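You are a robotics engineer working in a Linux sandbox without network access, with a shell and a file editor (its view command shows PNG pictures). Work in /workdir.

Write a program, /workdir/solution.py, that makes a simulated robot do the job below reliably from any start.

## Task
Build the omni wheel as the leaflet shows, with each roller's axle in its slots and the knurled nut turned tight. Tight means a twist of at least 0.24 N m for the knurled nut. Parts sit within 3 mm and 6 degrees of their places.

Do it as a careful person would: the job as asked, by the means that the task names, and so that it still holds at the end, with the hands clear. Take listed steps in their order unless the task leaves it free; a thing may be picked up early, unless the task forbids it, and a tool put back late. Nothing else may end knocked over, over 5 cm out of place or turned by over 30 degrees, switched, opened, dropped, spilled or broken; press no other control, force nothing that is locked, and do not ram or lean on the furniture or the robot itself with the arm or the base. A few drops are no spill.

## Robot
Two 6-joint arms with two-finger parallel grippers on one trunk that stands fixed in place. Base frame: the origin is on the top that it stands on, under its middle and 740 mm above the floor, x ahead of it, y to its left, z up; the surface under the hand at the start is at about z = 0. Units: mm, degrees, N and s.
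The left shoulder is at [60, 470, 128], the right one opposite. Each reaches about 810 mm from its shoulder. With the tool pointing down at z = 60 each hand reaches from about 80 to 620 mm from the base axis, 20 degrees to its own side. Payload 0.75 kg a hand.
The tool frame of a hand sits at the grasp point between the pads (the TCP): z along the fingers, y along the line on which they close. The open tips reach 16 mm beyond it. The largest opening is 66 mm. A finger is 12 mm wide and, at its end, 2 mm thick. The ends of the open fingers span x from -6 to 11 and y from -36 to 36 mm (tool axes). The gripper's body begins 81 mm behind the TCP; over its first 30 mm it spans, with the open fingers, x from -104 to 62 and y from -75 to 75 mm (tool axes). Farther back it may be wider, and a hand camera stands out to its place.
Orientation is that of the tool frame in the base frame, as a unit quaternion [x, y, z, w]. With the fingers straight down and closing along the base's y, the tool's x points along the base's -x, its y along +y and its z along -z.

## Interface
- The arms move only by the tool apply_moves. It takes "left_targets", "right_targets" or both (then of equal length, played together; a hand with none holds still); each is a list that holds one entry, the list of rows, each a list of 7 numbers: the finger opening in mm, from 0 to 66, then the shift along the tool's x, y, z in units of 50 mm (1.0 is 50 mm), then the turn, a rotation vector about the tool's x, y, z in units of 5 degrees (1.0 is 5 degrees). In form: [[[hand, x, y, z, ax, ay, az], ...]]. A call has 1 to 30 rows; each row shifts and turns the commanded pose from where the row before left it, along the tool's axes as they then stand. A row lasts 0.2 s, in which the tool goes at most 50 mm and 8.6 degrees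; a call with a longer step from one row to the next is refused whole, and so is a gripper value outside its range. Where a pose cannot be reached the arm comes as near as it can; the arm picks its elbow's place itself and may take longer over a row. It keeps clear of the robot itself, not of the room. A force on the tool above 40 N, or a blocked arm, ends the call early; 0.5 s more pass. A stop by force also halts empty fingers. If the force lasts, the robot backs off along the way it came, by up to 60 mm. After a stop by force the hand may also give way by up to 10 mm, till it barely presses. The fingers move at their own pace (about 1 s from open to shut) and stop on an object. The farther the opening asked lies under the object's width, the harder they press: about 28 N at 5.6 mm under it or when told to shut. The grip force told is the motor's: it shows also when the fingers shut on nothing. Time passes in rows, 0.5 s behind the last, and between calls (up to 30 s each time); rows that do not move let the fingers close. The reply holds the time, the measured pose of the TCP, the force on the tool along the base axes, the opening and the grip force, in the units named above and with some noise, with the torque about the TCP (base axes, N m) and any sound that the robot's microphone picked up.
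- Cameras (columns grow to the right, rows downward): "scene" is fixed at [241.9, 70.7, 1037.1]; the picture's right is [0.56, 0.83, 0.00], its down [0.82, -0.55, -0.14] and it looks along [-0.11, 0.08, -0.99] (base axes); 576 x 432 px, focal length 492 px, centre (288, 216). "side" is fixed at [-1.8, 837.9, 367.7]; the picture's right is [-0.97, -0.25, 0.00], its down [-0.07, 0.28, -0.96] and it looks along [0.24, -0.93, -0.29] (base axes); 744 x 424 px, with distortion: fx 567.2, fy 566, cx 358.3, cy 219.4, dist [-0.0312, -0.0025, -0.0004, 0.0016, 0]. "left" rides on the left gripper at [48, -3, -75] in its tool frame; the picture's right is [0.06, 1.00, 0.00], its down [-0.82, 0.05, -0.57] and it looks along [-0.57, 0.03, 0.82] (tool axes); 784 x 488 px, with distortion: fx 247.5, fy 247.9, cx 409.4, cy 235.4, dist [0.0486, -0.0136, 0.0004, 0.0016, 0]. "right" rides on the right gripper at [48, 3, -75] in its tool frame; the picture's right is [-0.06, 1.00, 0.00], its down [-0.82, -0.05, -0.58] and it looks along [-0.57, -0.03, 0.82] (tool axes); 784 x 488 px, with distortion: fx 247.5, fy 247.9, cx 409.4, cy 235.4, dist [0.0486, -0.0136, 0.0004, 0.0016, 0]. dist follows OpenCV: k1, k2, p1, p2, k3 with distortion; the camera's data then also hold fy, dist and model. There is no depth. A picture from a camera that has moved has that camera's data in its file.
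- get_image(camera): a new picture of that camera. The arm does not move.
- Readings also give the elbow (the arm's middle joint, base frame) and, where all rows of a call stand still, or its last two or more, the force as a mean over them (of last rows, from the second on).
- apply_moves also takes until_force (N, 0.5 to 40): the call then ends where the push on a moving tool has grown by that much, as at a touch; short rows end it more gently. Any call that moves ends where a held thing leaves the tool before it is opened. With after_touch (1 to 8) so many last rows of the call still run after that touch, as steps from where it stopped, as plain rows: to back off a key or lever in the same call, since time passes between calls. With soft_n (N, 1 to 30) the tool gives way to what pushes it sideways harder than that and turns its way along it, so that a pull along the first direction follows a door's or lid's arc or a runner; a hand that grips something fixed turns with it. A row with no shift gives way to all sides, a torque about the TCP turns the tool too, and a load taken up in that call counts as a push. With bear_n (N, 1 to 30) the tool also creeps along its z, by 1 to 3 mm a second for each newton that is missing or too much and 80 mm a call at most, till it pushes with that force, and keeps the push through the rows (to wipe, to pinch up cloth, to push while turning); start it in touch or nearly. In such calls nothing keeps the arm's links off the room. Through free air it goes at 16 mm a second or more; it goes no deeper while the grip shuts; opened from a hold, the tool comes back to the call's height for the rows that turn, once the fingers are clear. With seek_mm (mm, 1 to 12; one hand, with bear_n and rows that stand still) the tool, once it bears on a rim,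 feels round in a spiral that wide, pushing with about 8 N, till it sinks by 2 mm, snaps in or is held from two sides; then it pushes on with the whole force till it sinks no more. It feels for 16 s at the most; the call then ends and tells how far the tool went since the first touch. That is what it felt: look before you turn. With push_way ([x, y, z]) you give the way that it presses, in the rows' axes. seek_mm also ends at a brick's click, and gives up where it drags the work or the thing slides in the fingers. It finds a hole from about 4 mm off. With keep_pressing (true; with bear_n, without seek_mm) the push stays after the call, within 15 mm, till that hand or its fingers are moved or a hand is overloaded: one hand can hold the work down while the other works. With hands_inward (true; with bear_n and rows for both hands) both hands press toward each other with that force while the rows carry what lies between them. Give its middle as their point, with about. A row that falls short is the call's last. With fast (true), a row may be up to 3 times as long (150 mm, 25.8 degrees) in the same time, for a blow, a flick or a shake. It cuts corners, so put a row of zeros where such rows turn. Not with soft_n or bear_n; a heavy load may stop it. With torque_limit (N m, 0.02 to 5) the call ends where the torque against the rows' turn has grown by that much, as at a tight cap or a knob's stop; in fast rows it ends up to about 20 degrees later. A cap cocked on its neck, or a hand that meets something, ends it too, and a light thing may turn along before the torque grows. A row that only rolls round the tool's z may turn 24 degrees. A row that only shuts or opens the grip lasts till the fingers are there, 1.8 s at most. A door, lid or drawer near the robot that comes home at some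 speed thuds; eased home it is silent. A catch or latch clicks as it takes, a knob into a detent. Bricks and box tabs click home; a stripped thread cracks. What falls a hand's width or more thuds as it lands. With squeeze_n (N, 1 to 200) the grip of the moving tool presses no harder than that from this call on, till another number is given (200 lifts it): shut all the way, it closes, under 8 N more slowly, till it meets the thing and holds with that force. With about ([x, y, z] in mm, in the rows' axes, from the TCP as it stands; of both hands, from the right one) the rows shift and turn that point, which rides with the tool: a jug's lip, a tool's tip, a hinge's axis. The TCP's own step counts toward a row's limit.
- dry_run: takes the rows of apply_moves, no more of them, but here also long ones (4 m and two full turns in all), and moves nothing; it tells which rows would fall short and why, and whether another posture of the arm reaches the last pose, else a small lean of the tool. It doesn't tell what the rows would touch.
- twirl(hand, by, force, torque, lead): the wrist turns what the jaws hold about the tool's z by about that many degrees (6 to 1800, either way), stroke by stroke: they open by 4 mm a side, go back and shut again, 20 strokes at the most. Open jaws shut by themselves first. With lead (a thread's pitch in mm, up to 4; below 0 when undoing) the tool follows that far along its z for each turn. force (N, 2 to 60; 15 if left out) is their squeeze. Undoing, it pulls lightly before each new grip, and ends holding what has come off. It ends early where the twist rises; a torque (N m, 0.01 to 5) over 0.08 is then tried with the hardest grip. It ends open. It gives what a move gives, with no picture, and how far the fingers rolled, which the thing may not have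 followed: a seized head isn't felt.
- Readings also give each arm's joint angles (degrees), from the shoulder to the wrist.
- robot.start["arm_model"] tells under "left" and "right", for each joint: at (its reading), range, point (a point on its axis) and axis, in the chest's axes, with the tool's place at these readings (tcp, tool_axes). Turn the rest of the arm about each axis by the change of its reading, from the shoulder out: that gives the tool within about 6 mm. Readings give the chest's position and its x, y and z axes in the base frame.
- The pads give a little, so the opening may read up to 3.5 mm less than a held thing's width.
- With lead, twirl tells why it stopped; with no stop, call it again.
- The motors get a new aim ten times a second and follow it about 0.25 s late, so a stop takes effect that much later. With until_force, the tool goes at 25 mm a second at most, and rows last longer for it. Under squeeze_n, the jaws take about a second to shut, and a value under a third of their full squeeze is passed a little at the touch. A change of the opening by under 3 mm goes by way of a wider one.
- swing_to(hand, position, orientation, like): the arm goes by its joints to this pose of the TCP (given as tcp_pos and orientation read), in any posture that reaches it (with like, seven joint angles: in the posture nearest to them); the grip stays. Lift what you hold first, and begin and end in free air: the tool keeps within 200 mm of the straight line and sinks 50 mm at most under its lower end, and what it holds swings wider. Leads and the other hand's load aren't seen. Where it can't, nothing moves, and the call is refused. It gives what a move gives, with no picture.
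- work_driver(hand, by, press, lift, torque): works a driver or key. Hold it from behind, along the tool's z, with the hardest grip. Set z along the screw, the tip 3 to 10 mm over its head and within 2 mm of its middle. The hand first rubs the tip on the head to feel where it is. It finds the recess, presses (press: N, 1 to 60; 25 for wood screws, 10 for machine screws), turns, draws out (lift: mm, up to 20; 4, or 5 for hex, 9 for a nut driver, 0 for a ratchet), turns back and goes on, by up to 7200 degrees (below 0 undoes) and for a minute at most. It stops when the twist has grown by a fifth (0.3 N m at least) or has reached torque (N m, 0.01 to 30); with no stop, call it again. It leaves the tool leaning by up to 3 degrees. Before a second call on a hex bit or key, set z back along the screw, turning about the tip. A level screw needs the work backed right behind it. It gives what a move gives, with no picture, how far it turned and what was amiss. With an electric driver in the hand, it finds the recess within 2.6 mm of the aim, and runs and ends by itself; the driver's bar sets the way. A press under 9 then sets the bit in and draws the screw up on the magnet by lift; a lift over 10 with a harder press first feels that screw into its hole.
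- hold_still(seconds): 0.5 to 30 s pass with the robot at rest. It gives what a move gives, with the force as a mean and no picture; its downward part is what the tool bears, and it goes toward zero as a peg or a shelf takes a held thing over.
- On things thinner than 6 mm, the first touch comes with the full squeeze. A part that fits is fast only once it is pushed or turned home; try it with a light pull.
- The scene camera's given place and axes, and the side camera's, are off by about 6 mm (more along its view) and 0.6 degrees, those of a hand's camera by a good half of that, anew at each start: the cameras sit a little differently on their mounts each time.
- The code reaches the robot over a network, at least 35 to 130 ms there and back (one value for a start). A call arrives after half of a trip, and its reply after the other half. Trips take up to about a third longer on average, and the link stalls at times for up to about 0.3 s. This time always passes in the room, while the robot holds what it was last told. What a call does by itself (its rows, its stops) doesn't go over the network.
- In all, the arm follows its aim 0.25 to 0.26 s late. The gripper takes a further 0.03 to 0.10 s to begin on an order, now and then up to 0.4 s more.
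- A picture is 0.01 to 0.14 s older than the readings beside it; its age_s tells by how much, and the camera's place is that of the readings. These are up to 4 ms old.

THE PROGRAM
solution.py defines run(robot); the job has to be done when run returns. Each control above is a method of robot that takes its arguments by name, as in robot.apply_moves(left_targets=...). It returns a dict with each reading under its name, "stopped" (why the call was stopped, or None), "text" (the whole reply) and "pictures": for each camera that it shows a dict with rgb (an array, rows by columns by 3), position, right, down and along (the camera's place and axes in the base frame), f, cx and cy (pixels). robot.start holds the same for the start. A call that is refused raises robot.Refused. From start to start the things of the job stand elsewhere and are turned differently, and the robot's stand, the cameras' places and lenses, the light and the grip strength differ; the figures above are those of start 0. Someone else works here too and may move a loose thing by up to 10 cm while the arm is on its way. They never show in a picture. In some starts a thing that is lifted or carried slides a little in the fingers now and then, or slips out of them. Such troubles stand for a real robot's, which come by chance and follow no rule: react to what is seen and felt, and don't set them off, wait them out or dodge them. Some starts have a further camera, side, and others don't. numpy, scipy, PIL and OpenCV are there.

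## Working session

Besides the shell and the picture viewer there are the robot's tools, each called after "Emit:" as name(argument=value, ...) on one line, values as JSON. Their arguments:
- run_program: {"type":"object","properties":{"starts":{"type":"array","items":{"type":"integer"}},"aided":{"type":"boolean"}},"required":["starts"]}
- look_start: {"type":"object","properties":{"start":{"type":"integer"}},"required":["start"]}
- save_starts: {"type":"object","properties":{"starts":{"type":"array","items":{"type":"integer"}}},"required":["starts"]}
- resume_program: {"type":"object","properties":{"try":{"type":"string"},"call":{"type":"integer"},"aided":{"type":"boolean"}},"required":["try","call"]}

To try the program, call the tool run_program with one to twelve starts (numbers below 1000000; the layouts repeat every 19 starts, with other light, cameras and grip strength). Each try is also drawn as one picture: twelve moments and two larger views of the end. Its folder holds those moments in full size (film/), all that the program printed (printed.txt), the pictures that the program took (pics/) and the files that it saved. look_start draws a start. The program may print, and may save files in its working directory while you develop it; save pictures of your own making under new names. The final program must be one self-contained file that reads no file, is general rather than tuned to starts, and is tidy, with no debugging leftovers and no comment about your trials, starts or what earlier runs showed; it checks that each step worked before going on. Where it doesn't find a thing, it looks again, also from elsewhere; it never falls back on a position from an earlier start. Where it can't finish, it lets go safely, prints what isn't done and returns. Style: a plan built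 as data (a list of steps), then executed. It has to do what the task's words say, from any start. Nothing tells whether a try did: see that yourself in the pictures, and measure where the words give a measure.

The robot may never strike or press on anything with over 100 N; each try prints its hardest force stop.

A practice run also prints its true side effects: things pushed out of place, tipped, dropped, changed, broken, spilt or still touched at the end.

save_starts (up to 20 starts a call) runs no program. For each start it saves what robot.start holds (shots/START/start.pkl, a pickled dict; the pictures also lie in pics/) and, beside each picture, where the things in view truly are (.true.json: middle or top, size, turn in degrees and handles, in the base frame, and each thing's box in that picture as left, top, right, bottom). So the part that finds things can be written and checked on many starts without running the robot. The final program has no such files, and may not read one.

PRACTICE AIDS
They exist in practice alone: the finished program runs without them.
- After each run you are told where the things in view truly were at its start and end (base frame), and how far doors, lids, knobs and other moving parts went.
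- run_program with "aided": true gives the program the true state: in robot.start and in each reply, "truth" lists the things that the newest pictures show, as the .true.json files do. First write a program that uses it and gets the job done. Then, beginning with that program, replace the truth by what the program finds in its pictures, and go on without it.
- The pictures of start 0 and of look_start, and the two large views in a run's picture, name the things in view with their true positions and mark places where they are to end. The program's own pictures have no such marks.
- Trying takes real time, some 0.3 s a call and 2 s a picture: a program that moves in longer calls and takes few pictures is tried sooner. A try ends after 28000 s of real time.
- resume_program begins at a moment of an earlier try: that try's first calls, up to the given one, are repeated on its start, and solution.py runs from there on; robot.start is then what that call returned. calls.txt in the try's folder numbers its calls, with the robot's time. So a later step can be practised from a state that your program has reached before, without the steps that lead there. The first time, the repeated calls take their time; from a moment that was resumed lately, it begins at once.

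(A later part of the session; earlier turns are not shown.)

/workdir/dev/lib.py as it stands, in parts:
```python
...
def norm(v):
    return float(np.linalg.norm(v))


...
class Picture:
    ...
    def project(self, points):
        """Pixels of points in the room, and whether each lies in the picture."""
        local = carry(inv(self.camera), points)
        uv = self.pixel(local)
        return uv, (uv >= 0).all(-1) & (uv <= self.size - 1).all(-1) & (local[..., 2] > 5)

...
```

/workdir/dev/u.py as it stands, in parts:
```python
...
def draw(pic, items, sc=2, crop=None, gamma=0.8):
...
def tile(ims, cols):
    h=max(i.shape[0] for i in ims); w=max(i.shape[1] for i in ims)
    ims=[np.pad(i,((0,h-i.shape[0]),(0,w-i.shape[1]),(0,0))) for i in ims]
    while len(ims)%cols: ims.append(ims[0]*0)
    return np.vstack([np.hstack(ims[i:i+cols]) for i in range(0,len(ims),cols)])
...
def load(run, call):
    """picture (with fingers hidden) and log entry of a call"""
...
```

```bash
cd /workdir && cat src/e_arm.py; cat dev/debug.py; cat dev/stat.py
```

```text
# ---------------------------------------------------------------------------- one arm

MOUNT = {"left": from_six([48.0, -3.1, -74.7, -28.1, -26.45, 83.6]),
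         "right": from_six([48.0, 2.7, -74.0, -26.85, -28.53, 90.19])}
WIDE = 66.0
FINGERTIP = (8.0, 0.0, TIP)
# Per joint: the lead of the command at which it rests, the play of its friction, its give in degrees per N m.
LEAD_MIDDLE = np.array([0.0, -1.5, 0.0, 0.0, -0.1, 0.0])
LEAD_PLAY = np.array([0.18, 1.15, 0.3, 0.2, 0.25, 0.2])
GIVE = np.array([0.0, 0.36, 0.22, 0.0, 1.3, 0.0])
RESTING = np.array([0.03, 0.06, 0.05, 0.07, 0.07, 0.15])


class Setback(Exception):
    """A step did not go as meant."""


class Arm:
    """One arm with its hand camera.

    Poses given to it are true ones: the errors of the joints' readings (`offsets`) and of the
    camera's mount are learnt from pictures.  Friction holds each joint until its command leads
    it by some angle, so long moves add these angles and fine ones are corrected as they go.
    """

    def __init__(self, robot, side):
        self.robot, self.side = robot, side
        self.mount, self.mount_share = MOUNT[side], 0.0
        self.offsets, self.swung = np.zeros(6), 0
        self.partner = self.load = self.held = None
        self.restart(robot.start)
        self.lost = True
        self.grip = min(self.opening, WIDE)

    def read(self, reply):
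        """Takes the readings; the TCP's reading refines the coarser ones of the joints."""
        self.reply = reply
        self.told = pose(Rotation.from_quat(reply[self.side + "_orientation"]).as_matrix(),
                         reply[self.side + "_tcp_pos"])
        q = np.delete(np.array(reply[self.side + "_joint angles"], float), 2)
        self.q = q + np.linalg.pinv(self.slopes(q)) @ (self.told[:3, 3] - forward(self.side, q)[:3, 3])
        self.opening = reply[self.side + "_opening"]
        self.push = reply[self.side + "_ft_force"][2]
        self.twist = -reply[self.side + "_ft_torque"][2] * self.told[2, 2]

    def slopes(self, q):
        """How far the TCP goes for a degree of each joint."""
        place = forward(self.side, q)[:3, 3]
        return np.stack([forward(self.side, q + 0.01 * e)[:3, 3] - place for e in np.eye(6)], 1) * 100

    def restart(self, reply):
        """After a stop the robot takes the measured pose as the commanded one."""
        self.read(reply)
        self.command, self.aim, self.lost = self.told, self.q, False

    def resume(self):
        """Commands the pose the arm is in, so that the rows start from a known one again."""
        T, q = self.told, self.q
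        try:
            self.read(self.robot.swing_to(hand=self.side, position=T[:3, 3].tolist(),
                                          orientation=Rotation.from_matrix(T[:3, :3]).as_quat().tolist(),
                                          like=list(self.reply[self.side + "_joint angles"])))
        except self.robot.Refused:
            pass
        self.command, self.aim, self.lost = T, q, False

    @property
    def pose(self):
        return forward(self.side, self.q + self.offsets)

    @property
    def roll(self):
        return to_polar(self.side, self.pose)[5]

    def in_step(self):
        """Whether the arm has followed its command."""
        return not self.lost and (np.abs(self.aim - self.q - LEAD_MIDDLE) - LEAD_PLAY).max() < 1.5

    def grips(self, width):
        return width - 5.5 < self.opening < width + 2.5

    def joints(self, T):
        return inverse(self.side, T) - self.offsets

    def leaning(self, place, lean):
        """Joint angles that put the shut fingers' end at a place, with the hand leaning in the arm's own plane."""
        def angles(x):
            return np.array([x[0], x[1], x[2], 0, 180 - lean - x[1] - x[2], 0])

        return angles(least_squares(lambda x: carry(forward(self.side, angles(x) + self.offsets), FINGERTIP) - place,
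                                    (55, 10, 115)).x)

    def look(self):
        data = self.robot.get_image(camera=self.side)["pictures"][self.side]
        picture = Picture(data, self.pose @ self.mount)
        picture.hide(fingers(self.opening), self.pose)
        return picture

    def rows(self, aims):
        """Rows that lead the commanded pose through these joint angles."""
        rows = []
        for aim in aims:
            start = self.command
            whole = to_six(inv(start) @ forward(self.side, aim))
            parts = max(1, math.ceil(norm(whole[:3]) / 48), math.ceil(norm(whole[3:]) / 8.4))
            for k in range(1, parts + 1):
                T = start @ from_six(whole * k / parts)
                step = to_six(inv(self.command) @ T)
                rows.append([float(self.grip)] + (step[:3] / 50).tolist() + (step[3:] / 5).tolist())
                self.command = T
            self.aim = np.array(aim)
        return rows

    def still(self, count=1):
        return [[float(self.grip)] + [0.0] * 6 for _ in range(count)]

    def play(self, rows, **limits):
        """Sends rows and tells whether they ended at a torque limit; any other stop is a setback."""
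        for i in range(0, len(rows), 30):
            self.read(self.robot.apply_moves(**{self.side + "_targets": [rows[i:i + 30]]}, **limits))
            self.lost |= "out of reach" in self.reply["text"]
            if self.reply["stopped"]:
                for arm in (self, self.partner):
                    arm.restart(self.reply)
                if limits and "torque" in self.reply["stopped"]:
                    return True
                raise Setback(self.reply["stopped"])
        return False

        self.grip = min(opening, WIDE)
        self.play(self.still())

    def let_go(self, wider):
        self.set_grip(self.opening + wider)
        self.load = self.held = None

    def follow(self, path, rest=0):
        """Moves through joint angles, one to a row, leading each joint by its friction."""
        path = np.vstack([self.q, path])
        lead, aims = self.aim - self.q, []
        for i in range(1, len(path)):
            ahead = path[min(i + 2, len(path) - 1)] - path[i - 1]
            resting = np.clip(lead, LEAD_MIDDLE - LEAD_PLAY, LEAD_MIDDLE + LEAD_PLAY)
            wanted = np.where(np.abs(ahead) > RESTING, LEAD_MIDDLE + np.sign(ahead) * LEAD_PLAY, resting)
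            if i == 1 and np.abs(wanted - lead).max() > 0.5:
                aims += [path[0] + lead + (wanted - lead) * part for part in (0.6, 0.9)]
            lead = wanted
            aims.append(path[i] + lead)
        self.play(self.rows(aims) + self.still(rest))

    def line(self, target, step):
        """Joint angles along the straight way to a pose."""
        start = self.pose
        whole = to_six(inv(start) @ target)
        count = max(1, math.ceil(norm(whole[:3]) / step), math.ceil(norm(whole[3:]) / min(step, 8.0)))
        return np.array([self.joints(start @ from_six(whole * k / count)) for k in range(1, count + 1)])

    def glide(self, target, step, rest=0):
        """A straight move."""
        self.follow(self.line(target, step), rest)

    def sweep(self, q):
        """A move by the joints."""
        self.follow(np.linspace(self.q, q, max(9, math.ceil(np.abs(q - self.q).max() / 5)))[1:])

    def creep(self, path):
        """A short move through joint angles that leaves the joints' leads as they are."""
        self.play(self.rows(path + self.aim - self.q))

    def miss(self, target):
        """Where the TCP is in the target's frame."""
        return (inv(target) @ self.pose)[:3, 3]

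    def steer(self, above, height, share, step):
        """Joint angles, one to a row, that lead down to the pose above(height) and by this share sideways to it.

        Sideways they go by the swing and the wrist alone, so shoulder and elbow never turn back across their friction.
        """
        target = above(height)
        way = (target - above(height + 1))[:3, 3]
        across = np.eye(3) - np.outer(way, way)
        error = (target - self.pose)[:3, 3]
        q = self.joints(shift(*way * max(error @ way, 0)) @ self.pose)
        slopes = across @ self.slopes(q + self.offsets)[:, [0, 4]]
        q[[0, 4]] += share * np.linalg.lstsq(slopes, across @ error, rcond=None)[0]
        roll = to_six(inv(forward(self.side, q + self.offsets)) @ target)[5]
        q[5] += SIGN[self.side] * share * roll * (abs(roll) > 0.3)
        return np.linspace(self.q, q, math.ceil(norm(error) / step) + 1)[1:]

    def lower(self, above, height):
        """The coarse start of a descent, which also takes up the joints' friction."""
        path = self.steer(above, height, 1.0, 7)
        self.swung = np.sign(path[-1, 0] - self.q[0])
        self.follow(path)

    def nudge(self, above, height):
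        """A fine step of a descent; returns how far the hand has stayed behind."""
        path = self.steer(above, height, 0.5, 2)
        swing = path[-1, 0] - self.q[0]
        if abs(swing) > 0.04 and np.sign(swing) != self.swung:
            self.swung = np.sign(swing)
            path[:, 0] += 1.2 * self.swung * LEAD_PLAY[0]
        self.creep(path)
        return (self.pose - above(height))[:3, 3] @ (above(height + 1) - above(height))[:3, 3]

    def descend(self, above, heights, gate=None, within=1.7):
        """Nudges down through the poses above(height) and tells whether the hand got to the last.

        It stops where something is in its way, and at the gate's height if it is not within so much of its line.
        """
        lag = 0.0
        for height in (*heights, heights[-1], heights[-1]):
            behind = self.nudge(above, height)
            lag = max(lag + behind - 1, 0)
            if height == heights[-1] and behind < 1.2:
                break
            if lag > 14 or behind > 2 and self.push > 14 or height == gate and norm(self.miss(above(height))[:2]) > within:
                return False
        return behind < 2

    def back_off(self, slowly, then):
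        """Draws the hand back along its fingers, first slowly."""
        start = self.pose
        self.glide(start @ shift(z=-slowly), 4)
        if not self.load:
            self.grip = WIDE
        self.glide(start @ shift(z=-slowly - then), 15, rest=1)

    def press(self, force):
        """Pushes down with so many newtons through the joints' give; with none, the arm just bears itself."""
        give = -force * GIVE * np.degrees(self.slopes(self.q)[2]) / 1000
        aim = self.q + LEAD_MIDDLE + give + np.clip(5 * give, -LEAD_PLAY, LEAD_PLAY)
        self.play(self.rows(np.linspace(self.aim, aim, 4)[1:]))

    def turn(self, by, step=24.0, rest=0, **limits):
        """Rolls the hand about its fingers, clockwise as seen from behind."""
        count = max(1, math.ceil(abs(by) / step))
        self.command = self.command @ pose(rz(by))
        self.aim = self.aim + [0, 0, 0, 0, 0, SIGN[self.side] * by]
        return self.play([[float(self.grip), 0, 0, 0, 0, 0, by / count / 5]] * count + self.still(rest), **limits)

    def calibrate_mount(self):
        """Finds how the camera sits from the open fingers' ends; the picture that agrees best with them counts."""
        picture, tool, shape = self.look(), self.pose, fingers(self.opening)
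        picture.hidden[:] = 0
        picture.hide(Shape("black", shape.others), tool, 12)
        others = [tool @ pose(None, self.mount[:3, :3] @ (x, y, z)) for z in np.arange(-12, 12.1, 3)
                  for x in np.arange(-9, 9.1, 1) for y in np.arange(-9, 9.1, 1)]
        guess = best_guess(picture, shape, tool, others)
        fit = fit_shape(picture, shape, guess, (4, 4, 5, 0.3, 0.3, 0.3), (6, 4, 3, 2), tool)
        if fit.good(90, self.mount_share):
            self.mount, self.mount_share = inv(fit.pose) @ picture.camera, fit.share


def calibrate_joints(arms, views):
    """Finds the joints' offsets from views (arm, readings, pose in the tool's frame) of one hub lying still.

    Returns the hub's pose; raises a setback where the views do not agree.
    """
    arm, q, seen = views[0]
    first = flat(forward(arm.side, q + arm.offsets) @ seen)

    def split(x):
        return dict(zip(arms, x[:12].reshape(2, 6))), first @ from_six([x[12], x[13], 0, 0, 0, x[14]])

    def misses(x):
        offsets, hub = split(x)
        rows = np.array([to_six(inv(hub) @ like(forward(arm.side, q + offsets[arm]) @ seen, hub))
                         for arm, q, seen in views])
        return np.r_[(rows / (0.3, 0.3, 0.25, 0.6, 0.6, 0.15)).ravel(), x[:12] / np.tile((1, 0.7, 0.8, 3, 2, 3.5), 2)]

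    solved = least_squares(misses, np.r_[arms[0].offsets, arms[1].offsets, 0, 0, 0])
    if np.abs(solved.fun).max() > 6:
        raise Setback("the views of the lower hub do not agree")
    offsets, hub = split(solved.x)
    for arm in arms:
        arm.offsets = offsets[arm]
    return hub


def like(hub, other):
    """A hub's pose, turned by whole sixths to lie nearest the other."""
    return max((hub @ pose(rz(60 * k)) for k in range(6)), key=lambda T: T[:3, 0] @ other[:3, 0])




# ============================================================================ DEBUG (not in the final file)
import pickle, time, traceback
np.set_printoptions(precision=1, suppress=True, linewidth=200)
DBG = {"n": 0, "t": 0.0, "truth": None, "log": [], "depth": 0, "job": None, "stack": []}
TRACE = open("trace.txt", "w")

def say(*a):
    TRACE.write("%3d %5.0f %s%s\n" % (DBG["n"], DBG["t"], "  " * DBG["depth"], " ".join(str(x) for x in a))); TRACE.flush()

class Proxy:
    def __init__(self, robot):
        self._r, self.start, self.Refused = robot, robot.start, robot.Refused
    def __getattr__(self, name):
        f = getattr(self._r, name)
        def g(**k):
            r = f(**k); DBG["n"] += 1
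            DBG["t"] = r.get("t", DBG["t"])
            if r.get("truth"): DBG["truth"] = r["truth"]
            if r.get("stopped"): say("STOPPED", r["stopped"])
            for line in r.get("text", "").split("\n"):
                if "sound" in line or "heard" in line or "short" in line: say("TEXT", line)
            if name == "get_image" and k["camera"] == "scene": DBG["log"].append((DBG["n"], "scene", list(DBG["stack"]), None, None, None, r.get("truth")))
            return r
        return g

def brief(x):
    if isinstance(x, Arm): return x.side
    if isinstance(x, Kind): return x.name
    if isinstance(x, Part): return "%s@%s" % (x.kind.name, brief(x.pose))
    if isinstance(x, Hold): return "hold(%.1f,%s,%d,%d)" % (x.cost, brief(x.tool), x.opening, x.width)
    if isinstance(x, Fit): return "fit(%s,%d,%.2f)" % (brief(x.pose), x.count, x.share)
    if isinstance(x, np.ndarray) and x.shape == (4, 4): return "(%.1f %.1f %.1f h%.1f t%.1f)" % (*x[:3, 3], heading(x), tilt(x))
    if isinstance(x, np.ndarray) and x.size > 12: return "arr"
    if isinstance(x, (list, tuple)): return "[" + " ".join(brief(y) for y in x) + "]"
    if isinstance(x, float): return "%.2f" % x
    if isinstance(x, (Picture, Shape)): return ""
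    return str(x)

def traced(cls, name, after=None, quiet=False):
    f = getattr(cls, name)
    def g(self, *a, **k):
        if not quiet: say(name, *[brief(x) for x in a])
        DBG["depth"] += 1; DBG["stack"].append(name)
        try:
            r = f(self, *a, **k)
            if after: say(name if quiet else "=", after(self, r, *a))
            return r
        except Setback as e:
            say("!!", name, e); raise
        finally:
            DBG["depth"] -= 1; DBG["stack"].pop()
    setattr(cls, name, g)
    return g

def true(name):
    return [(t["centre"], t["yaw"], t["tilt"]) for t in DBG["truth"] or [] if t["name"] == name]

_look = Arm.look
def look(self):
    p = _look(self)
    job = DBG["job"]
    DBG["log"].append((DBG["n"], self.side, list(DBG["stack"]), self.pose, self.mount, self.opening, DBG["truth"],
                       dict(hub=job.hub, held=self.held, load=self.load and self.load.name, seated=set(job.seated), nut=job.nut_height, q=self.q, leaflet=job.leaflet)))
    return p
Arm.look = look
_init = Job.__init__
def init(self, robot):
    _init(self, robot); DBG["job"] = self
Job.__init__ = init

_fit_near, _seated, _fit_shape = fit_near, is_seated_roller, fit_shape
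def fit_near(picture, shape, guess, doubt, slack):
    f = _fit_near(picture, shape, guess, doubt, slack)
    if shape.colour in ("blue", "orange"): say("  fit", shape.colour, brief(f))
    return f
def is_seated_roller(picture, seat):
    f = fit_shape(picture, ROLLER, seat, (2, 2, 3, 0.01, 4, 4), (5, 4, 3, 2)); r = _seated(picture, seat)
    say("  seat", r, to_six(inv(seat) @ f.pose), f.count, "%.2f" % f.share)
    return r

q2 = lambda q: "[" + " ".join("%.2f" % v for v in q[:5]) + "]"
force = lambda a: np.array(a.reply[a.side + "_ft_force"])
traced(Arm, "nudge", lambda s, r, ab, h: "h%.1f miss %s F%s" % (h, to_six(inv(ab(h)) @ s.pose), force(s)), True)
traced(Arm, "lower", lambda s, r, ab, h: "h%.1f miss %s F%s" % (h, to_six(inv(ab(h)) @ s.pose), force(s)), True)
traced(Arm, "set_grip", lambda s, r, o: "%.1f -> %.1f" % (o, s.opening), True)
traced(Arm, "turn", lambda s, r, by, *a: "%.0f stop %s roll %.0f twist %.2f F%s %s q%s" % (by, r, s.roll, s.twist, force(s), brief(s.pose), q2(s.q)), True)
traced(Arm, "press", lambda s, r, f: "%s %.0f F%s q%s aim%s" % (s.side, f, force(s), q2(s.q), q2(s.aim)), True)
traced(Arm, "sweep", lambda s, r, q: "%s tip %s q %s F%s" % (s.side, carry(s.pose, FINGERTIP), s.q, force(s)), True)
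traced(Arm, "resume")
traced(Arm, "descend", lambda s, r, *a: "ok" if r else "BLOCKED", True)
_follow = Arm.follow
def follow(self, path, rest=0):
    path = np.vstack([self.q, path]); _follow(self, path[1:], rest)
    DBG["leads"].append((self.side, self.q, self.aim - self.q, path[-1] - path[max(len(path) - 4, 0)], rest, bool(self.load)))
Arm.follow = follow
DBG["leads"] = []
traced(Arm, "calibrate_mount", lambda s, r: "%s %s %s" % (s.side, "%.2f" % s.mount_share, to_six(s.mount)), True)
traced(Bench, "move", lambda s, r, a, g: "%s to %s miss %s roll %.0f" % (a.side, brief(g), a.miss(g), a.roll), True)
traced(Bench, "notice", lambda s, r, *a: brief(r), True)
traced(Bench, "overlook", lambda s, r: "leaflet %s bin %s" % (brief(s.leaflet), len(s.bin) and np.min(s.bin, 0)), True)
traced(Bench, "see_load", lambda s, r, a, p: brief(a.held) + " pitch %.1f" % np.degrees(np.arcsin(a.held[2, 0])), True)
traced(Bench, "approach", lambda s, r, *a: brief(r))
for name in ("take", "put_down", "lay_aside", "search"): traced(Bench, name)
traced(Job, "see_nut", lambda s, r, p: "%s true %s" % (s.nut_height and round(s.nut_height, 1), true("knurled nut")), True)
for name in ("around_nut", "stroke"): traced(Job, name)
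afters = {"calibrate": lambda s, r: "%s %s scene %s" % (s.arms[0].offsets, s.arms[1].offsets, s.scene_error),
          "tighten": lambda s, r: "twists %s true %s %s" % (" ".join("%.2f" % t for t in s.twists), true("knurled nut"), true("lower hub")),
          "inspect": lambda s, r: "%s %s %s" % (s.seated, s.covered, s.nut_height)}
_new = {name: traced(Job, name, afters.get(name)) for name in {step.action.__name__ for step in PLAN}}
PLAN[:] = [step._replace(action=_new[step.action.__name__]) for step in PLAN]
_run = run
def run(robot):
    try:
        _run(Proxy(robot))
    except Exception:
        print(traceback.format_exc()); say(traceback.format_exc())
    finally:
        print("t=%.0f calls=%d cpu=%.0f" % (DBG["t"], DBG["n"], time.process_time()))
        pickle.dump(DBG["log"], open("log.pkl", "wb")); pickle.dump(DBG["leads"], open("leads.pkl", "wb"))
import re,glob,sys,collections
for f in sorted(glob.glob('/workdir/runs/%s_*/trace.txt'%sys.argv[1])):
    L=open(f).read().split('\n')
    print('==',f.split('/')[-2], L[-2][:10])
    c=collections.Counter()
    for i,l in enumerate(L):
        w=l[10:].split()
        if not w: continue
        if w[0] in('take','lay_aside','resume','stroke','tighten','inspect','search','move_hub'): c[w[0]]+=1
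        if 'BLOCKED' in l: print('  B',L[i-1][:110].strip())
        if 'STOPPED' in l and 'torque' not in l or 'TEXT' in l or 'Traceback' in l: print('  S',l[:130].strip())
        if '!!' in l and not '!!' in L[i-1]: print('  !',l[:130].strip())
        if 'twists' in l: print('  T',l[:60].strip())
    print('  ',dict(c))
```

```bash
cd /workdir && ls runs | grep 032 && grep -n -B8 -A4 "did not close" runs/032_start64/trace.txt | cut -c1-170 | head -30; grep -h "set_grip" runs/032_*/trace.txt | awk '{print $4,$6}' | awk '{k=int($1/2)*2; n[k]++; if(!(k in lo)||$2<lo[k])lo[k]=$2; if($2>hi[k])hi[k]=$2} END{for(k in n)print k,n[k],lo[k],hi[k]}' | sort -n
```

```text
032_start58
032_start59
032_start64
032_start65
032_start66
032_start68
032_start69
032_start71
032_start72
032_start73
032_start74
032_start75
328-258   407         nudge h25.0 miss [ 0.7 -0.3 -0.9 -0.1 -0.8 -0.1] F[1.8 1.1 3.5]
329-259   408         nudge h20.0 miss [ 0.4 -0.8 -0.1 -0.1 -1.1 -0.1] F[2.3 3.2 4.2]
330-260   410         nudge h13.0 miss [ 0.4  1.2 -0.1 -0.1 -1.2 -0.1] F[3.2 2.5 3.6]
331-261   411         nudge h6.0 miss [ 0.5  0.2  1.1 -0.1 -1.1 -0. ] F[1.4 1.1 3.8]
332-262   412         nudge h0.0 miss [ 0.2  0.1 -1.2 -0.1 -1.2 -0. ] F[1.7 1.5 3.6]
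333-263   413         nudge h0.0 miss [ 0.9  0.1  1.  -0.1 -1.2 -0. ] F[1.9 1.9 4.2]
334-263   413       descend ok
335-264   414       set_grip 36.5 -> 49.0
336:264   414     !! take the fingers did not close on the upper hub
337:264   414   !! add_upper_hub the fingers did not close on the upper hub
338-264   414 free_hands
339-265   415     set_grip 57.0 -> 57.1
340-267   419 survey
341-267   419   search lower hub
0 14 32.2 33.1
4 3 11.2 11.3
14 76 20.6 24.0
22 3 23.3 23.4
26 70 26.7 32.9
28 2 33.5 33.8
32 74 32.4 33.4
34 2 35.2 35.6
36 11 42.0 49.0
44 7 43.9 45.8
56 86 55.4 57.4
```

```bash
cd /workdir && awk '/ tighten/{f=1} f' runs/032_start74/trace.txt | grep -v "fit \|nudge\|sweep" | cut -c1-150 | head -70
```

```text
419   699 tighten
419   699   around_nut right 106.05 2
420   702       turn 154 stop False roll 105 twist -0.01 F[-0.9 -1.  -5.3] (245.1 -37.8 56.1 h141.6 t1.9) q[65.89 26.28 86.15 0.70 67.35]
421   702       see_nut 35.6 true [([244.0, -39.0, 44.0], -138.0, 0)]
422   704     turn 4 stop False roll 110 twist 0.03 F[ 2.3  6.7 -3.6] (245.2 -37.6 56.9 h137.3 t2.0) q[65.92 26.24 86.04 0.61 67.46]
423   705     set_grip 0.0 -> 33.1
424   709     move left to (184.6 135.1 149.6 h105.4 t2.4) miss [ 2.4  1.7 -1.5] roll 6
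431   722     press left 20 F[-1.   0.6 34.6] q[70.21 15.32 126.06 1.00 -15.19] aim[70.38 19.01 127.83 1.40 -12.57]
432   724     turn 2 stop False roll 112 twist 0.16 F[ 1.   1.9 -5.2] (244.5 -37.5 59.2 h135.4 t2.2) q[65.94 25.89 86.15 0.78 67.44]
433   726     turn 2 stop False roll 114 twist 0.15 F[ 1.7  1.6 -4.9] (244.0 -38.1 58.2 h132.7 t2.1) q[66.00 25.90 86.35 0.70 67.34]
434   728     turn 2 stop False roll 117 twist 0.19 F[ 1.5  3.1 -2.5] (243.5 -38.1 58.2 h130.4 t2.1) q[66.03 25.88 86.38 0.77 67.36]
435   730     turn 2 stop False roll 119 twist 0.19 F[ 0.1  0.2 -3.9] (243.3 -38.1 58.4 h127.6 t2.1) q[66.08 25.83 86.42 0.69 67.34]
436   732     turn 2 stop False roll 122 twist 0.14 F[-1.  -2.1 -5.4] (243.2 -38.0 58.5 h125.3 t2.1) q[66.10 25.82 86.41 0.70 67.34]
437   734     turn 2 stop False roll 124 twist 0.08 F[-2.9 -4.3 -8.5] (243.1 -37.8 58.8 h122.6 t2.1) q[66.05 25.82 86.36 0.88 67.38]
438   736     turn 2 stop False roll 127 twist 0.14 F[ 1.   2.9 -3.3] (242.9 -37.7 59.1 h120.2 t2.2) q[66.07 25.78 86.36 0.89 67.39]
439   737     turn 2 stop False roll 130 twist 0.04 F[-3.5 -4.2 -8.3] (243.0 -37.7 59.3 h117.4 t2.2) q[66.10 25.78 86.33 0.80 67.43]
440   739     turn 2 stop False roll 132 twist 0.05 F[-1.2 -1.8 -5.3] (243.2 -37.4 59.4 h115.0 t2.3) q[66.04 25.76 86.33 0.92 67.34]
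441   741     turn 2 stop False roll 134 twist 0.14 F[ 0.2  0.9 -4.7] (243.2 -37.5 59.6 h112.9 t2.3) q[66.04 25.73 86.34 0.91 67.36]
442   743     turn 2 stop False roll 136 twist 0.23 F[ 1.6  3.8 -1.2] (243.0 -37.4 59.6 h110.7 t2.3) q[66.11 25.73 86.34 0.80 67.35]
443   745     turn 2 stop False roll 139 twist 0.23 F[-0.5  0.  -5.1] (242.5 -37.3 59.7 h108.5 t2.3) q[66.13 25.71 86.35 0.91 67.37]
444   747     turn 2 stop False roll 142 twist 0.24 F[-3.8 -3.7 -6.5] (242.3 -37.4 59.9 h105.6 t2.2) q[66.22 25.70 86.32 0.71 67.46]
445   748     turn 2 stop False roll 144 twist 0.23 F[ 0.1  2.5 -1.6] (242.0 -37.2 60.0 h103.3 t2.3) q[66.19 25.67 86.36 0.90 67.40]
446   750     turn 2 stop False roll 146 twist 0.28 F[-1.   0.3 -4.1] (241.6 -37.0 60.2 h101.1 t2.3) q[66.29 25.66 86.33 0.80 67.44]
447   752     turn 2 stop False roll 149 twist 0.25 F[-2.7 -3.1 -6. ] (240.9 -36.6 60.3 h98.3 t2.3) q[66.38 25.66 86.32 0.79 67.43]
448   754     turn 2 stop False roll 151 twist 0.23 F[-4.8 -4.6 -7.9] (240.7 -36.2 60.3 h95.9 t2.4) q[66.38 25.66 86.32 0.89 67.34]
449   756     turn 2 stop False roll 154 twist 0.23 F[-4.7 -5.1 -8.2] (240.0 -36.3 60.5 h93.4 t2.3) q[66.46 25.65 86.29 0.88 67.49]
450   758     turn 2 stop False roll 156 twist 0.26 F[-1.8  0.8 -4.7] (239.8 -36.1 60.5 h91.0 t2.3) q[66.49 25.66 86.28 0.89 67.48]
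451   760     turn 2 stop False roll 159 twist 0.20 F[-2.7  0.5 -5.2] (240.0 -35.5 60.7 h88.4 t2.4) q[66.49 25.65 86.25 0.90 67.35]
452   762     turn 2 stop False roll 161 twist 0.23 F[-2.5  2.8 -4.7] (239.7 -35.2 60.8 h86.1 t2.5) q[66.47 25.65 86.23 1.09 67.34]
453   764     turn 2 stop False roll 164 twist 0.06 F[-1.4  4.6 -5.1] (240.2 -34.4 60.9 h83.2 t2.7) q[66.45 25.64 86.24 1.08 67.06]
454   765     press right 0 F[ 1.4  4.2 -7.9] q[66.45 25.62 86.24 1.08 67.06] aim[66.45 24.14 86.24 1.08 66.96]
455   767     set_grip 56.0 -> 56.2
459   776     see_nut 35.8 true [([239.0, -39.0, 43.0], -157.0, 0)]
459   776   = twists 0.25 true [([239.0, -39.0, 43.0], -157.0, 0)] [([239.0, -39.0, 23.0], 65.0, 0)]
459   776 tighten
459   776   around_nut right 107.04 2
460   778       turn -57 stop False roll 107 twist 0.00 F[ 1.4  2.7 -3.7] (241.2 -34.2 61.2 h140.1 t3.1) q[66.42 25.52 86.39 0.91 66.70]
461   778       see_nut 35.5 true [([239.0, -39.0, 43.0], -157.0, 0)]
463   782       lower h18.0 miss [ -0.2   2.3 -10.8  -2.9   1.1  -0.5] F[0.3 2.6 3.3]
467   788       descend ok
468   788       see_nut 35.6 true [([239.0, -39.0, 43.0], -157.0, 0)]
469   789     turn 4 stop False roll 111 twist 0.06 F[1.8 2.5 3.3] (240.8 -38.2 56.2 h136.7 t2.4) q[66.12 25.62 87.23 1.31 66.45]
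470   791     set_grip 0.0 -> 33.1
471   793     move left to (187.5 135.9 149.6 h105.8 t2.4) miss [ 0.7  2.  -2.5] roll 5
478   807     press left 20 F[ 1.4 -3.6 34.1] q[69.78 15.47 126.23 1.10 -15.88] aim[69.94 19.11 128.03 -0.20 -13.07]
479   809     turn 2 stop False roll 113 twist 0.04 F[-0.8 -4.   0. ] (240.5 -38.2 55.0 h134.6 t2.3) q[66.20 25.77 87.23 1.20 66.43]
480   810     turn 2 stop False roll 115 twist 0.08 F[1.2 0.1 2.9] (240.3 -38.0 55.2 h132.2 t2.3) q[66.19 25.75 87.22 1.30 66.43]
481   812     turn 2 stop False roll 117 twist 0.21 F[0.3 1.2 5.3] (240.3 -38.1 55.1 h130.2 t2.3) q[66.23 25.76 87.23 1.17 66.44]
482   814     turn 2 stop False roll 119 twist 0.28 F[-1.3 -4.5  3.7] (240.2 -38.1 55.0 h128.1 t2.2) q[66.24 25.77 87.23 1.18 66.44]
483   816     turn 2 stop False roll 122 twist 0.35 F[-0.2  2.5  5.2] (239.7 -38.1 54.9 h125.6 t2.2) q[66.33 25.78 87.24 1.11 66.48]
484   818     turn 2 stop False roll 124 twist 0.35 F[-2.7 -2.3  2.1] (239.3 -37.9 54.9 h123.4 t2.2) q[66.31 25.77 87.24 1.30 66.48]
485   820     turn 2 stop False roll 126 twist 0.44 F[0.9 2.1 5.9] (238.6 -37.4 54.8 h121.2 t2.2) q[66.41 25.84 87.14 1.30 66.56]
486   822     turn 2 stop False roll 130 twist 0.32 F[1.2 3.7 5.1] (237.9 -37.1 54.8 h118.2 t2.2) q[66.50 25.81 87.21 1.30 66.45]
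487   824     turn 2 stop False roll 132 twist 0.35 F[-0.6  2.1  4.9] (237.7 -36.7 54.8 h115.5 t2.3) q[66.53 25.81 87.22 1.31 66.35]
488   825     turn 2 stop False roll 135 twist 0.25 F[1.3 6.2 7.5] (237.4 -36.7 55.0 h113.1 t2.4) q[66.55 25.75 87.26 1.38 66.31]
489   827     turn 2 stop False roll 137 twist 0.28 F[1.6 6.8 7.1] (236.9 -35.9 54.8 h110.7 t2.6) q[66.63 25.76 87.30 1.41 66.09]
490   829     turn 2 stop False roll 140 twist 0.26 F[-3.5 -1.9  0.9] (236.4 -35.9 55.1 h108.2 t2.5) q[66.69 25.76 87.24 1.40 66.25]
491   831     turn 2 stop False roll 143 twist 0.07 F[-4.  -1.3 -0.8] (236.6 -35.2 55.0 h105.3 t2.6) q[66.67 25.78 87.22 1.49 66.06]
492   833     turn 2 stop False roll 145 twist 0.30 F[0.3 7.2 5.5] (236.6 -34.8 55.0 h103.1 t2.7) q[66.69 25.79 87.21 1.49 65.96]
493   835     turn 2 stop False roll 148 twist 0.19 F[0.3 7.5 4.4] (236.3 -34.4 54.8 h100.4 t2.8) q[66.70 25.80 87.23 1.60 65.86]
494   836     turn 2 stop False roll 150 twist 0.21 F[0.6 7.1 4.5] (236.3 -34.0 54.9 h98.0 t3.0) q[66.68 25.79 87.23 1.69 65.76]
495   838     turn 2 stop False roll 152 twist 0.23 F[-0.8  6.7  4.2] (235.8 -34.3 54.9 h95.8 t2.8) q[66.72 25.83 87.17 1.71 65.98]
496   840     turn 2 stop False roll 155 twist 0.25 F[0.8 8.4 5.4] (235.7 -33.7 54.8 h92.9 t2.9) q[66.79 25.83 87.18 1.60 65.79]
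497   842     turn 2 stop False roll 157 twist 0.28 F[-2.7  0.8 -0.5] (235.4 -33.8 54.9 h90.9 t2.8) q[66.79 25.85 87.13 1.70 65.94]
498   844     turn 2 stop False roll 160 twist 0.28 F[0.8 9.5 5.2] (235.4 -33.3 54.9 h88.4 t3.0) q[66.80 25.84 87.15 1.70 65.77]
499   846     turn 2 stop False roll 162 twist 0.29 F[-1.1  4.9  3.8] (235.0 -33.7 55.0 h86.1 t2.9) q[66.84 25.81 87.18 1.71 65.90]
500   847     press right 0 F[ 2.2  5.4 -4.6] q[66.85 25.80 87.17 1.72 65.90] aim[66.84 24.31 87.18 1.71 65.80]
501   849     set_grip 56.0 -> 55.9
505   859     see_nut 36.0 true [([234.0, -41.0, 43.0], -170.0, 0)]
505   859   = twists 0.25 0.38 true [([234.0, -41.0, 43.0], -170.0, 0)] [([234.0, -41.0, 23.0], 57.0, 0)]
```

```bash
cd /workdir && for s in 58 64 65 66 68 71 72 73; do echo == $s; awk '/ tighten/{f=1} f' runs/032_start$s/trace.txt | grep "turn\|twists\|nudge h0" | awk '{ if ($3=="turn") { if ($4==2) {n++; if (n<=2 || n%5==0) printf "[%s z%s] ", $10, $(NF-7)} else printf "T%s z%s ", $4, $(NF-7) } else if ($3=="nudge") printf "N "; else {print $4,$5,$6; n=0} }'; done
```

```text
== 58
== 64
T65 z53.4 N N N N T4 z54.3 [0.24 z53.4] [0.28 z53.4] [0.31 z53.4] [0.27 z53.0] [0.34 z52.4] [0.48 z52.4] twists 0.00 true
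N T4 z56.5 [0.37 z56.3] [0.36 z56.2] [0.24 z55.8] [0.49 z55.7] twists 0.00 0.46
== 65
T-29 z56.5 N T4 z56.1 [0.17 z55.9] [0.20 z55.8] [0.18 z55.4] [0.04 z54.9] [0.33 z54.8] twists 0.37 true
T-42 z56.1 T4 z56.9 [0.07 z57.4] [0.22 z57.5] [0.29 z57.7] [0.30 z57.8] [0.10 z58.6] twists 0.37 0.37
T-42 z59.6 N T4 z56.0 [0.20 z55.7] [0.18 z55.5] [0.08 z55.3] [0.45 z55.1] twists 0.37 0.37
== 66
T97 z56.8 N T4 z53.8 [0.24 z53.8] [0.31 z53.8] [0.26 z53.7] [0.17 z53.0] [0.46 z53.0] twists 0.00 true
N T4 z55.7 [0.40 z55.5] [0.44 z55.6] twists 0.00 0.41
== 68
T73 z57.5 N T4 z56.7 [0.27 z56.4] [0.20 z56.3] [0.28 z56.0] [0.40 z55.8] twists 0.49 true
== 71
T35 z57.0 N T4 z55.0 [0.18 z54.9] [0.31 z54.9] twists 0.42 true
== 72
T141 z60.6 N T4 z55.2 [0.24 z54.5] [0.29 z54.5] [0.40 z54.5] twists 0.40 true
== 73
T50 z55.0 N T4 z57.1 [0.26 z56.7] [0.26 z56.6] [0.39 z56.4] twists 0.42 true
```

```bash
cd /workdir && cat dev/u.py dev/ed.py dev/tplan.py; grep -n "!!\|notice\|start_nut" runs/032_start59/trace.txt | awk '/start_nut/{f=1} f' | cut -c1-170 | head -30
```

```text
import sys, pickle, glob, json, time
sys.path.insert(0,'/workdir/dev')
from lib import *
np.set_printoptions(precision=2, suppress=True, linewidth=190)
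def draw(pic, items, sc=2, crop=None, gamma=0.8):
    im = (255*(pic.image/255.)**gamma).astype(np.uint8)[..., ::-1].copy()
    im = cv2.resize(im, None, fx=sc, fy=sc, interpolation=cv2.INTER_CUBIC)
    cols=[(0,255,0),(0,0,255),(255,255,0),(255,0,255),(0,255,255)]
    for k,it in enumerate(items):
        shape, T = it[:2]
        p, uv, out = outline(pic, inv(pic.camera)@T, shape)
        for u in uv: cv2.circle(im, tuple(np.round(((u+.5)*sc-.5)).astype(int)), 0 if sc<3 else 1, cols[k%5], -1)
    if crop: im = im[crop[1]*sc:crop[3]*sc, crop[0]*sc:crop[2]*sc]
    return im
def tile(ims, cols):
    h=max(i.shape[0] for i in ims); w=max(i.shape[1] for i in ims)
    ims=[np.pad(i,((0,h-i.shape[0]),(0,w-i.shape[1]),(0,0))) for i in ims]
    while len(ims)%cols: ims.append(ims[0]*0)
    return np.vstack([np.hstack(ims[i:i+cols]) for i in range(0,len(ims),cols)])
def truth(st):
    th={}
    for f in glob.glob(f'/workdir/shots/{st}/pics/*.true.json'):
        for t in json.load(open(f))['things']: th[(t['name'],tuple(t['centre']))]=t
    return list(th.values())
from PIL import Image
def load(run, call):
    """picture (with fingers hidden) and log entry of a call"""
    d = glob.glob(f'/workdir/runs/{run}')[0]
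    L = pickle.load(open(d + '/log.pkl', 'rb'))
    i, e = next((i, e) for i, e in enumerate(L) if e[0] == call)
    F = sorted((f for f in glob.glob(f'{d}/pics/*.png') if '/000_' not in f), key=lambda f: int(f.split('/')[-1].split('_')[0]))
    f = F[i]; assert f.endswith(e[1] + '.png'), (f, len(F), len(L))
    data = json.load(open(f[:-4] + '.json')); data = data.get('camera', data)
    data['rgb'] = np.array(Image.open(f).convert('RGB'))
    if e[1] == 'scene': return Picture(data), e
    p = Picture(data, e[3] @ e[4]); p.hide(fingers(e[5]), e[3])
    return p, e
def sub(path, old, new):
    path='/workdir/src/'+path+'.py'
    s=open(path).read(); assert s.count(old)==1, (path, old, s.count(old)); open(path,'w').write(s.replace(old,new))
def between(path, start, end, new):
    """replace from start up to (not including) end"""
    path='/workdir/src/'+path+'.py'
    s=open(path).read(); assert s.count(start)==1, (path, start, s.count(start))
    i=s.index(start); j=s.index(end,i+1) if end else len(s)
    open(path,'w').write(s[:i]+new+s[j:])
from u import *
class R:
    class Refused(Exception): pass
KN={'roller':A_ROLLER,'lower hub':A_LOWER_HUB,'upper hub':AN_UPPER_HUB,'knurled nut':A_NUT,'roller holder':A_HOLDER}
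def make(st):
    r=R(); r.start=pickle.load(open(f'../shots/{st}/start.pkl','rb'))
    j=Job(r); seen=set()
    for t in truth(st):
        c=t['centre']; key=(t['name'],round(c[0]/5),round(c[1]/5))
        if t['name'] in KN:
            k=KN[t['name']]
            yaw=t['yaw']+(90 if k is A_HOLDER else 0)
            j.parts.append(Part(k,pose(rz(yaw),(c[0],c[1],(c[2] if c[2]>13 else 11.5) if k is A_ROLLER else 0))))
        if t['name']=='leaflet':
            a=t['yaw']+90; j.leaflet=pose(rz(a),np.r_[np.array(c[:2])-96*rz(a)[:2,0],0])
        if t['name']=='parts bin':
            j.bin=[(c[0]+x,c[1]+y) for x in np.linspace(-118,118,12) for y in (-75,75)]+[(c[0]-118,c[1]+y) for y in np.linspace(-75,75,8)]
    return j
if __name__=='__main__':
  for st in range(19):
    j=make(st); t0=time.time()
    print(st,j.hub[:2,3],'suits',j.suits(j.hub),'workers',[a.side for a in j.workers(j.hub)],'slots',[len(j.open_slots(a,j.hub)) for a in j.arms],'%.2fs'%(time.time()-t0))
    for p in j.parts:
        if p.kind in (A_HOLDER,A_LOWER_HUB): continue
        hs=[j.likely_hold(a,p) for a in j.arms]
        if min([h.cost for h in hs if h]+[99])>0.5:
            print('     ',p.kind.name,p.pose[:3,3],[h and '%.1f tilt%d turn%d w%d o%d'%(h.cost,round(tilt(h.tool)),round(wrap(heading(inv(p.pose)@h.tool),180)),h.width,h.opening) for h in hs])
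    print('      %.1fs'%(time.time()-t0), 'plain', [sum(1 for p in j.known(A_ROLLER) if j.best_hold(a,p,j.obstacles(p),PLAIN)) for a in j.arms])
413:315   545 start_nut
417:317   550         notice [nut@(350.0 -223.8 0.0 h-0.0 t0.0)]
430:329   572     !! move stopped in row 26 (right hand): the held thing left the tool; the commanded pose is now the measured one
431:329   572   !! start_nut stopped in row 26 (right hand): the held thing left the tool; the commanded pose is now the measured one
438:334   582         notice [holder@(304.9 229.7 0.0 h0.2 t0.0) nut@(369.8 -107.6 0.0 h0.0 t0.0) lower hub@(346.1 -61.0 0.0 h48.2 t0.0)]
445:336   589 start_nut
449:338   594         notice [nut@(355.0 -97.6 26.3 h0.0 t2.0)]
451:340   599         notice [nut@(354.4 -96.5 22.7 h0.0 t2.9)]
463:349   612     !! take the fingers did not close on the nut
464:349   612   !! start_nut the fingers did not close on the nut
470:353   620         notice [holder@(304.9 229.8 0.0 h0.2 t0.0) lower hub@(345.0 -61.6 0.0 h45.8 t0.0)]
477:355   627 start_nut
480:357   632         notice [holder@(304.9 229.7 0.0 h0.2 t0.0)]
483:359   636       notice [holder@(306.8 233.3 0.0 h0.3 t0.0)]
485:361   639       notice [holder@(306.4 232.7 0.0 h0.2 t0.0)]
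487:363   642       notice [holder@(304.7 232.5 0.0 h0.2 t0.0) nut@(359.0 -104.7 23.5 h0.0 t0.0)]
492:366   652         notice []
493:366   652       !! approach the nut is not where it was
494:366   652     !! take the nut is not where it was
495:366   652   !! start_nut the nut is not where it was
501:368   657         notice [holder@(304.9 229.8 0.0 h0.2 t0.0) lower hub@(345.1 -61.7 0.0 h45.9 t0.0)]
508:370   664 start_nut
511:372   669         notice [holder@(304.9 229.7 0.0 h0.2 t0.0)]
514:374   673       notice [holder@(307.0 232.6 0.0 h0.3 t0.0)]
516:376   676       notice [holder@(306.7 232.8 0.0 h0.2 t0.0)]
518:378   679       notice [holder@(304.9 232.7 0.0 h0.3 t0.0)]
520:380   682       notice []
523:383   691       notice []
525:385   695       notice [nut@(357.8 -98.1 28.4 h-0.0 t0.9)]
529:387   698         notice [nut@(352.8 -91.6 10.5 h-0.0 t2.3)]
```

```bash
cd /workdir/dev && cat > t_n1.py <<'E'
from u import *
L=pickle.load(open('/workdir/runs/032_start59/log.pkl','rb'))
ims=[]
for e in L:
    if e[0]>330:
        t=[(t['centre'],t['yaw'],t['tilt']) for t in e[6] or [] if t['name']=='knurled nut']
        if t and e[1]!='scene' and len(ims)<12:
            p,_=load('032_start59',e[0])
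            uv,s=p.project(np.array([t[0][0]],float)); u,v=uv[0].astype(int)
            print(e[0],e[1],e[2][-1],t,uv[0],'%.0f'%norm(p.camera[:3,3]-t[0][0]))
            im=np.pad(draw(p,[],3),((240,240),(240,240),(0,0)))
            ims.append(im[v*3+60:v*3+420,u*3+60:u*3+420])
cv2.imwrite('/tmp/a.png',tile(ims,4))
E
python3 t_n1.py
```

```text
336 right inspect [([352.0, -99.0, 36.0], -7.0, 51)] [345.02  69.26] 141
338 right approach [([352.0, -99.0, 36.0], -7.0, 51)] [419.53  99.09] 130
340 right approach [([352.0, -99.0, 36.0], -7.0, 51)] [411.92 144.36] 153
355 right inspect [([351.0, -100.0, 36.0], 11.0, 66)] [343.56  66.98] 143
359 left search [([351.0, -100.0, 36.0], 11.0, 66)] [ 14.6  214.23] 578
361 left search [([351.0, -100.0, 36.0], 11.0, 66)] [313.28 318.63] 492
363 left search [([351.0, -100.0, 36.0], 11.0, 66)] [501.57 322.07] 499
366 right approach [([351.0, -100.0, 36.0], 11.0, 66)] [423.04 156.3 ] 154
370 right inspect [([351.0, -100.0, 36.0], 11.0, 66)] [346.15  65.7 ] 142
374 left search [([351.0, -100.0, 36.0], 11.0, 66)] [  8.54 211.58] 579
376 left search [([351.0, -100.0, 36.0], 11.0, 66)] [314.94 319.54] 492
378 left search [([351.0, -100.0, 36.0], 11.0, 66)] [501.27 321.12] 499
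```

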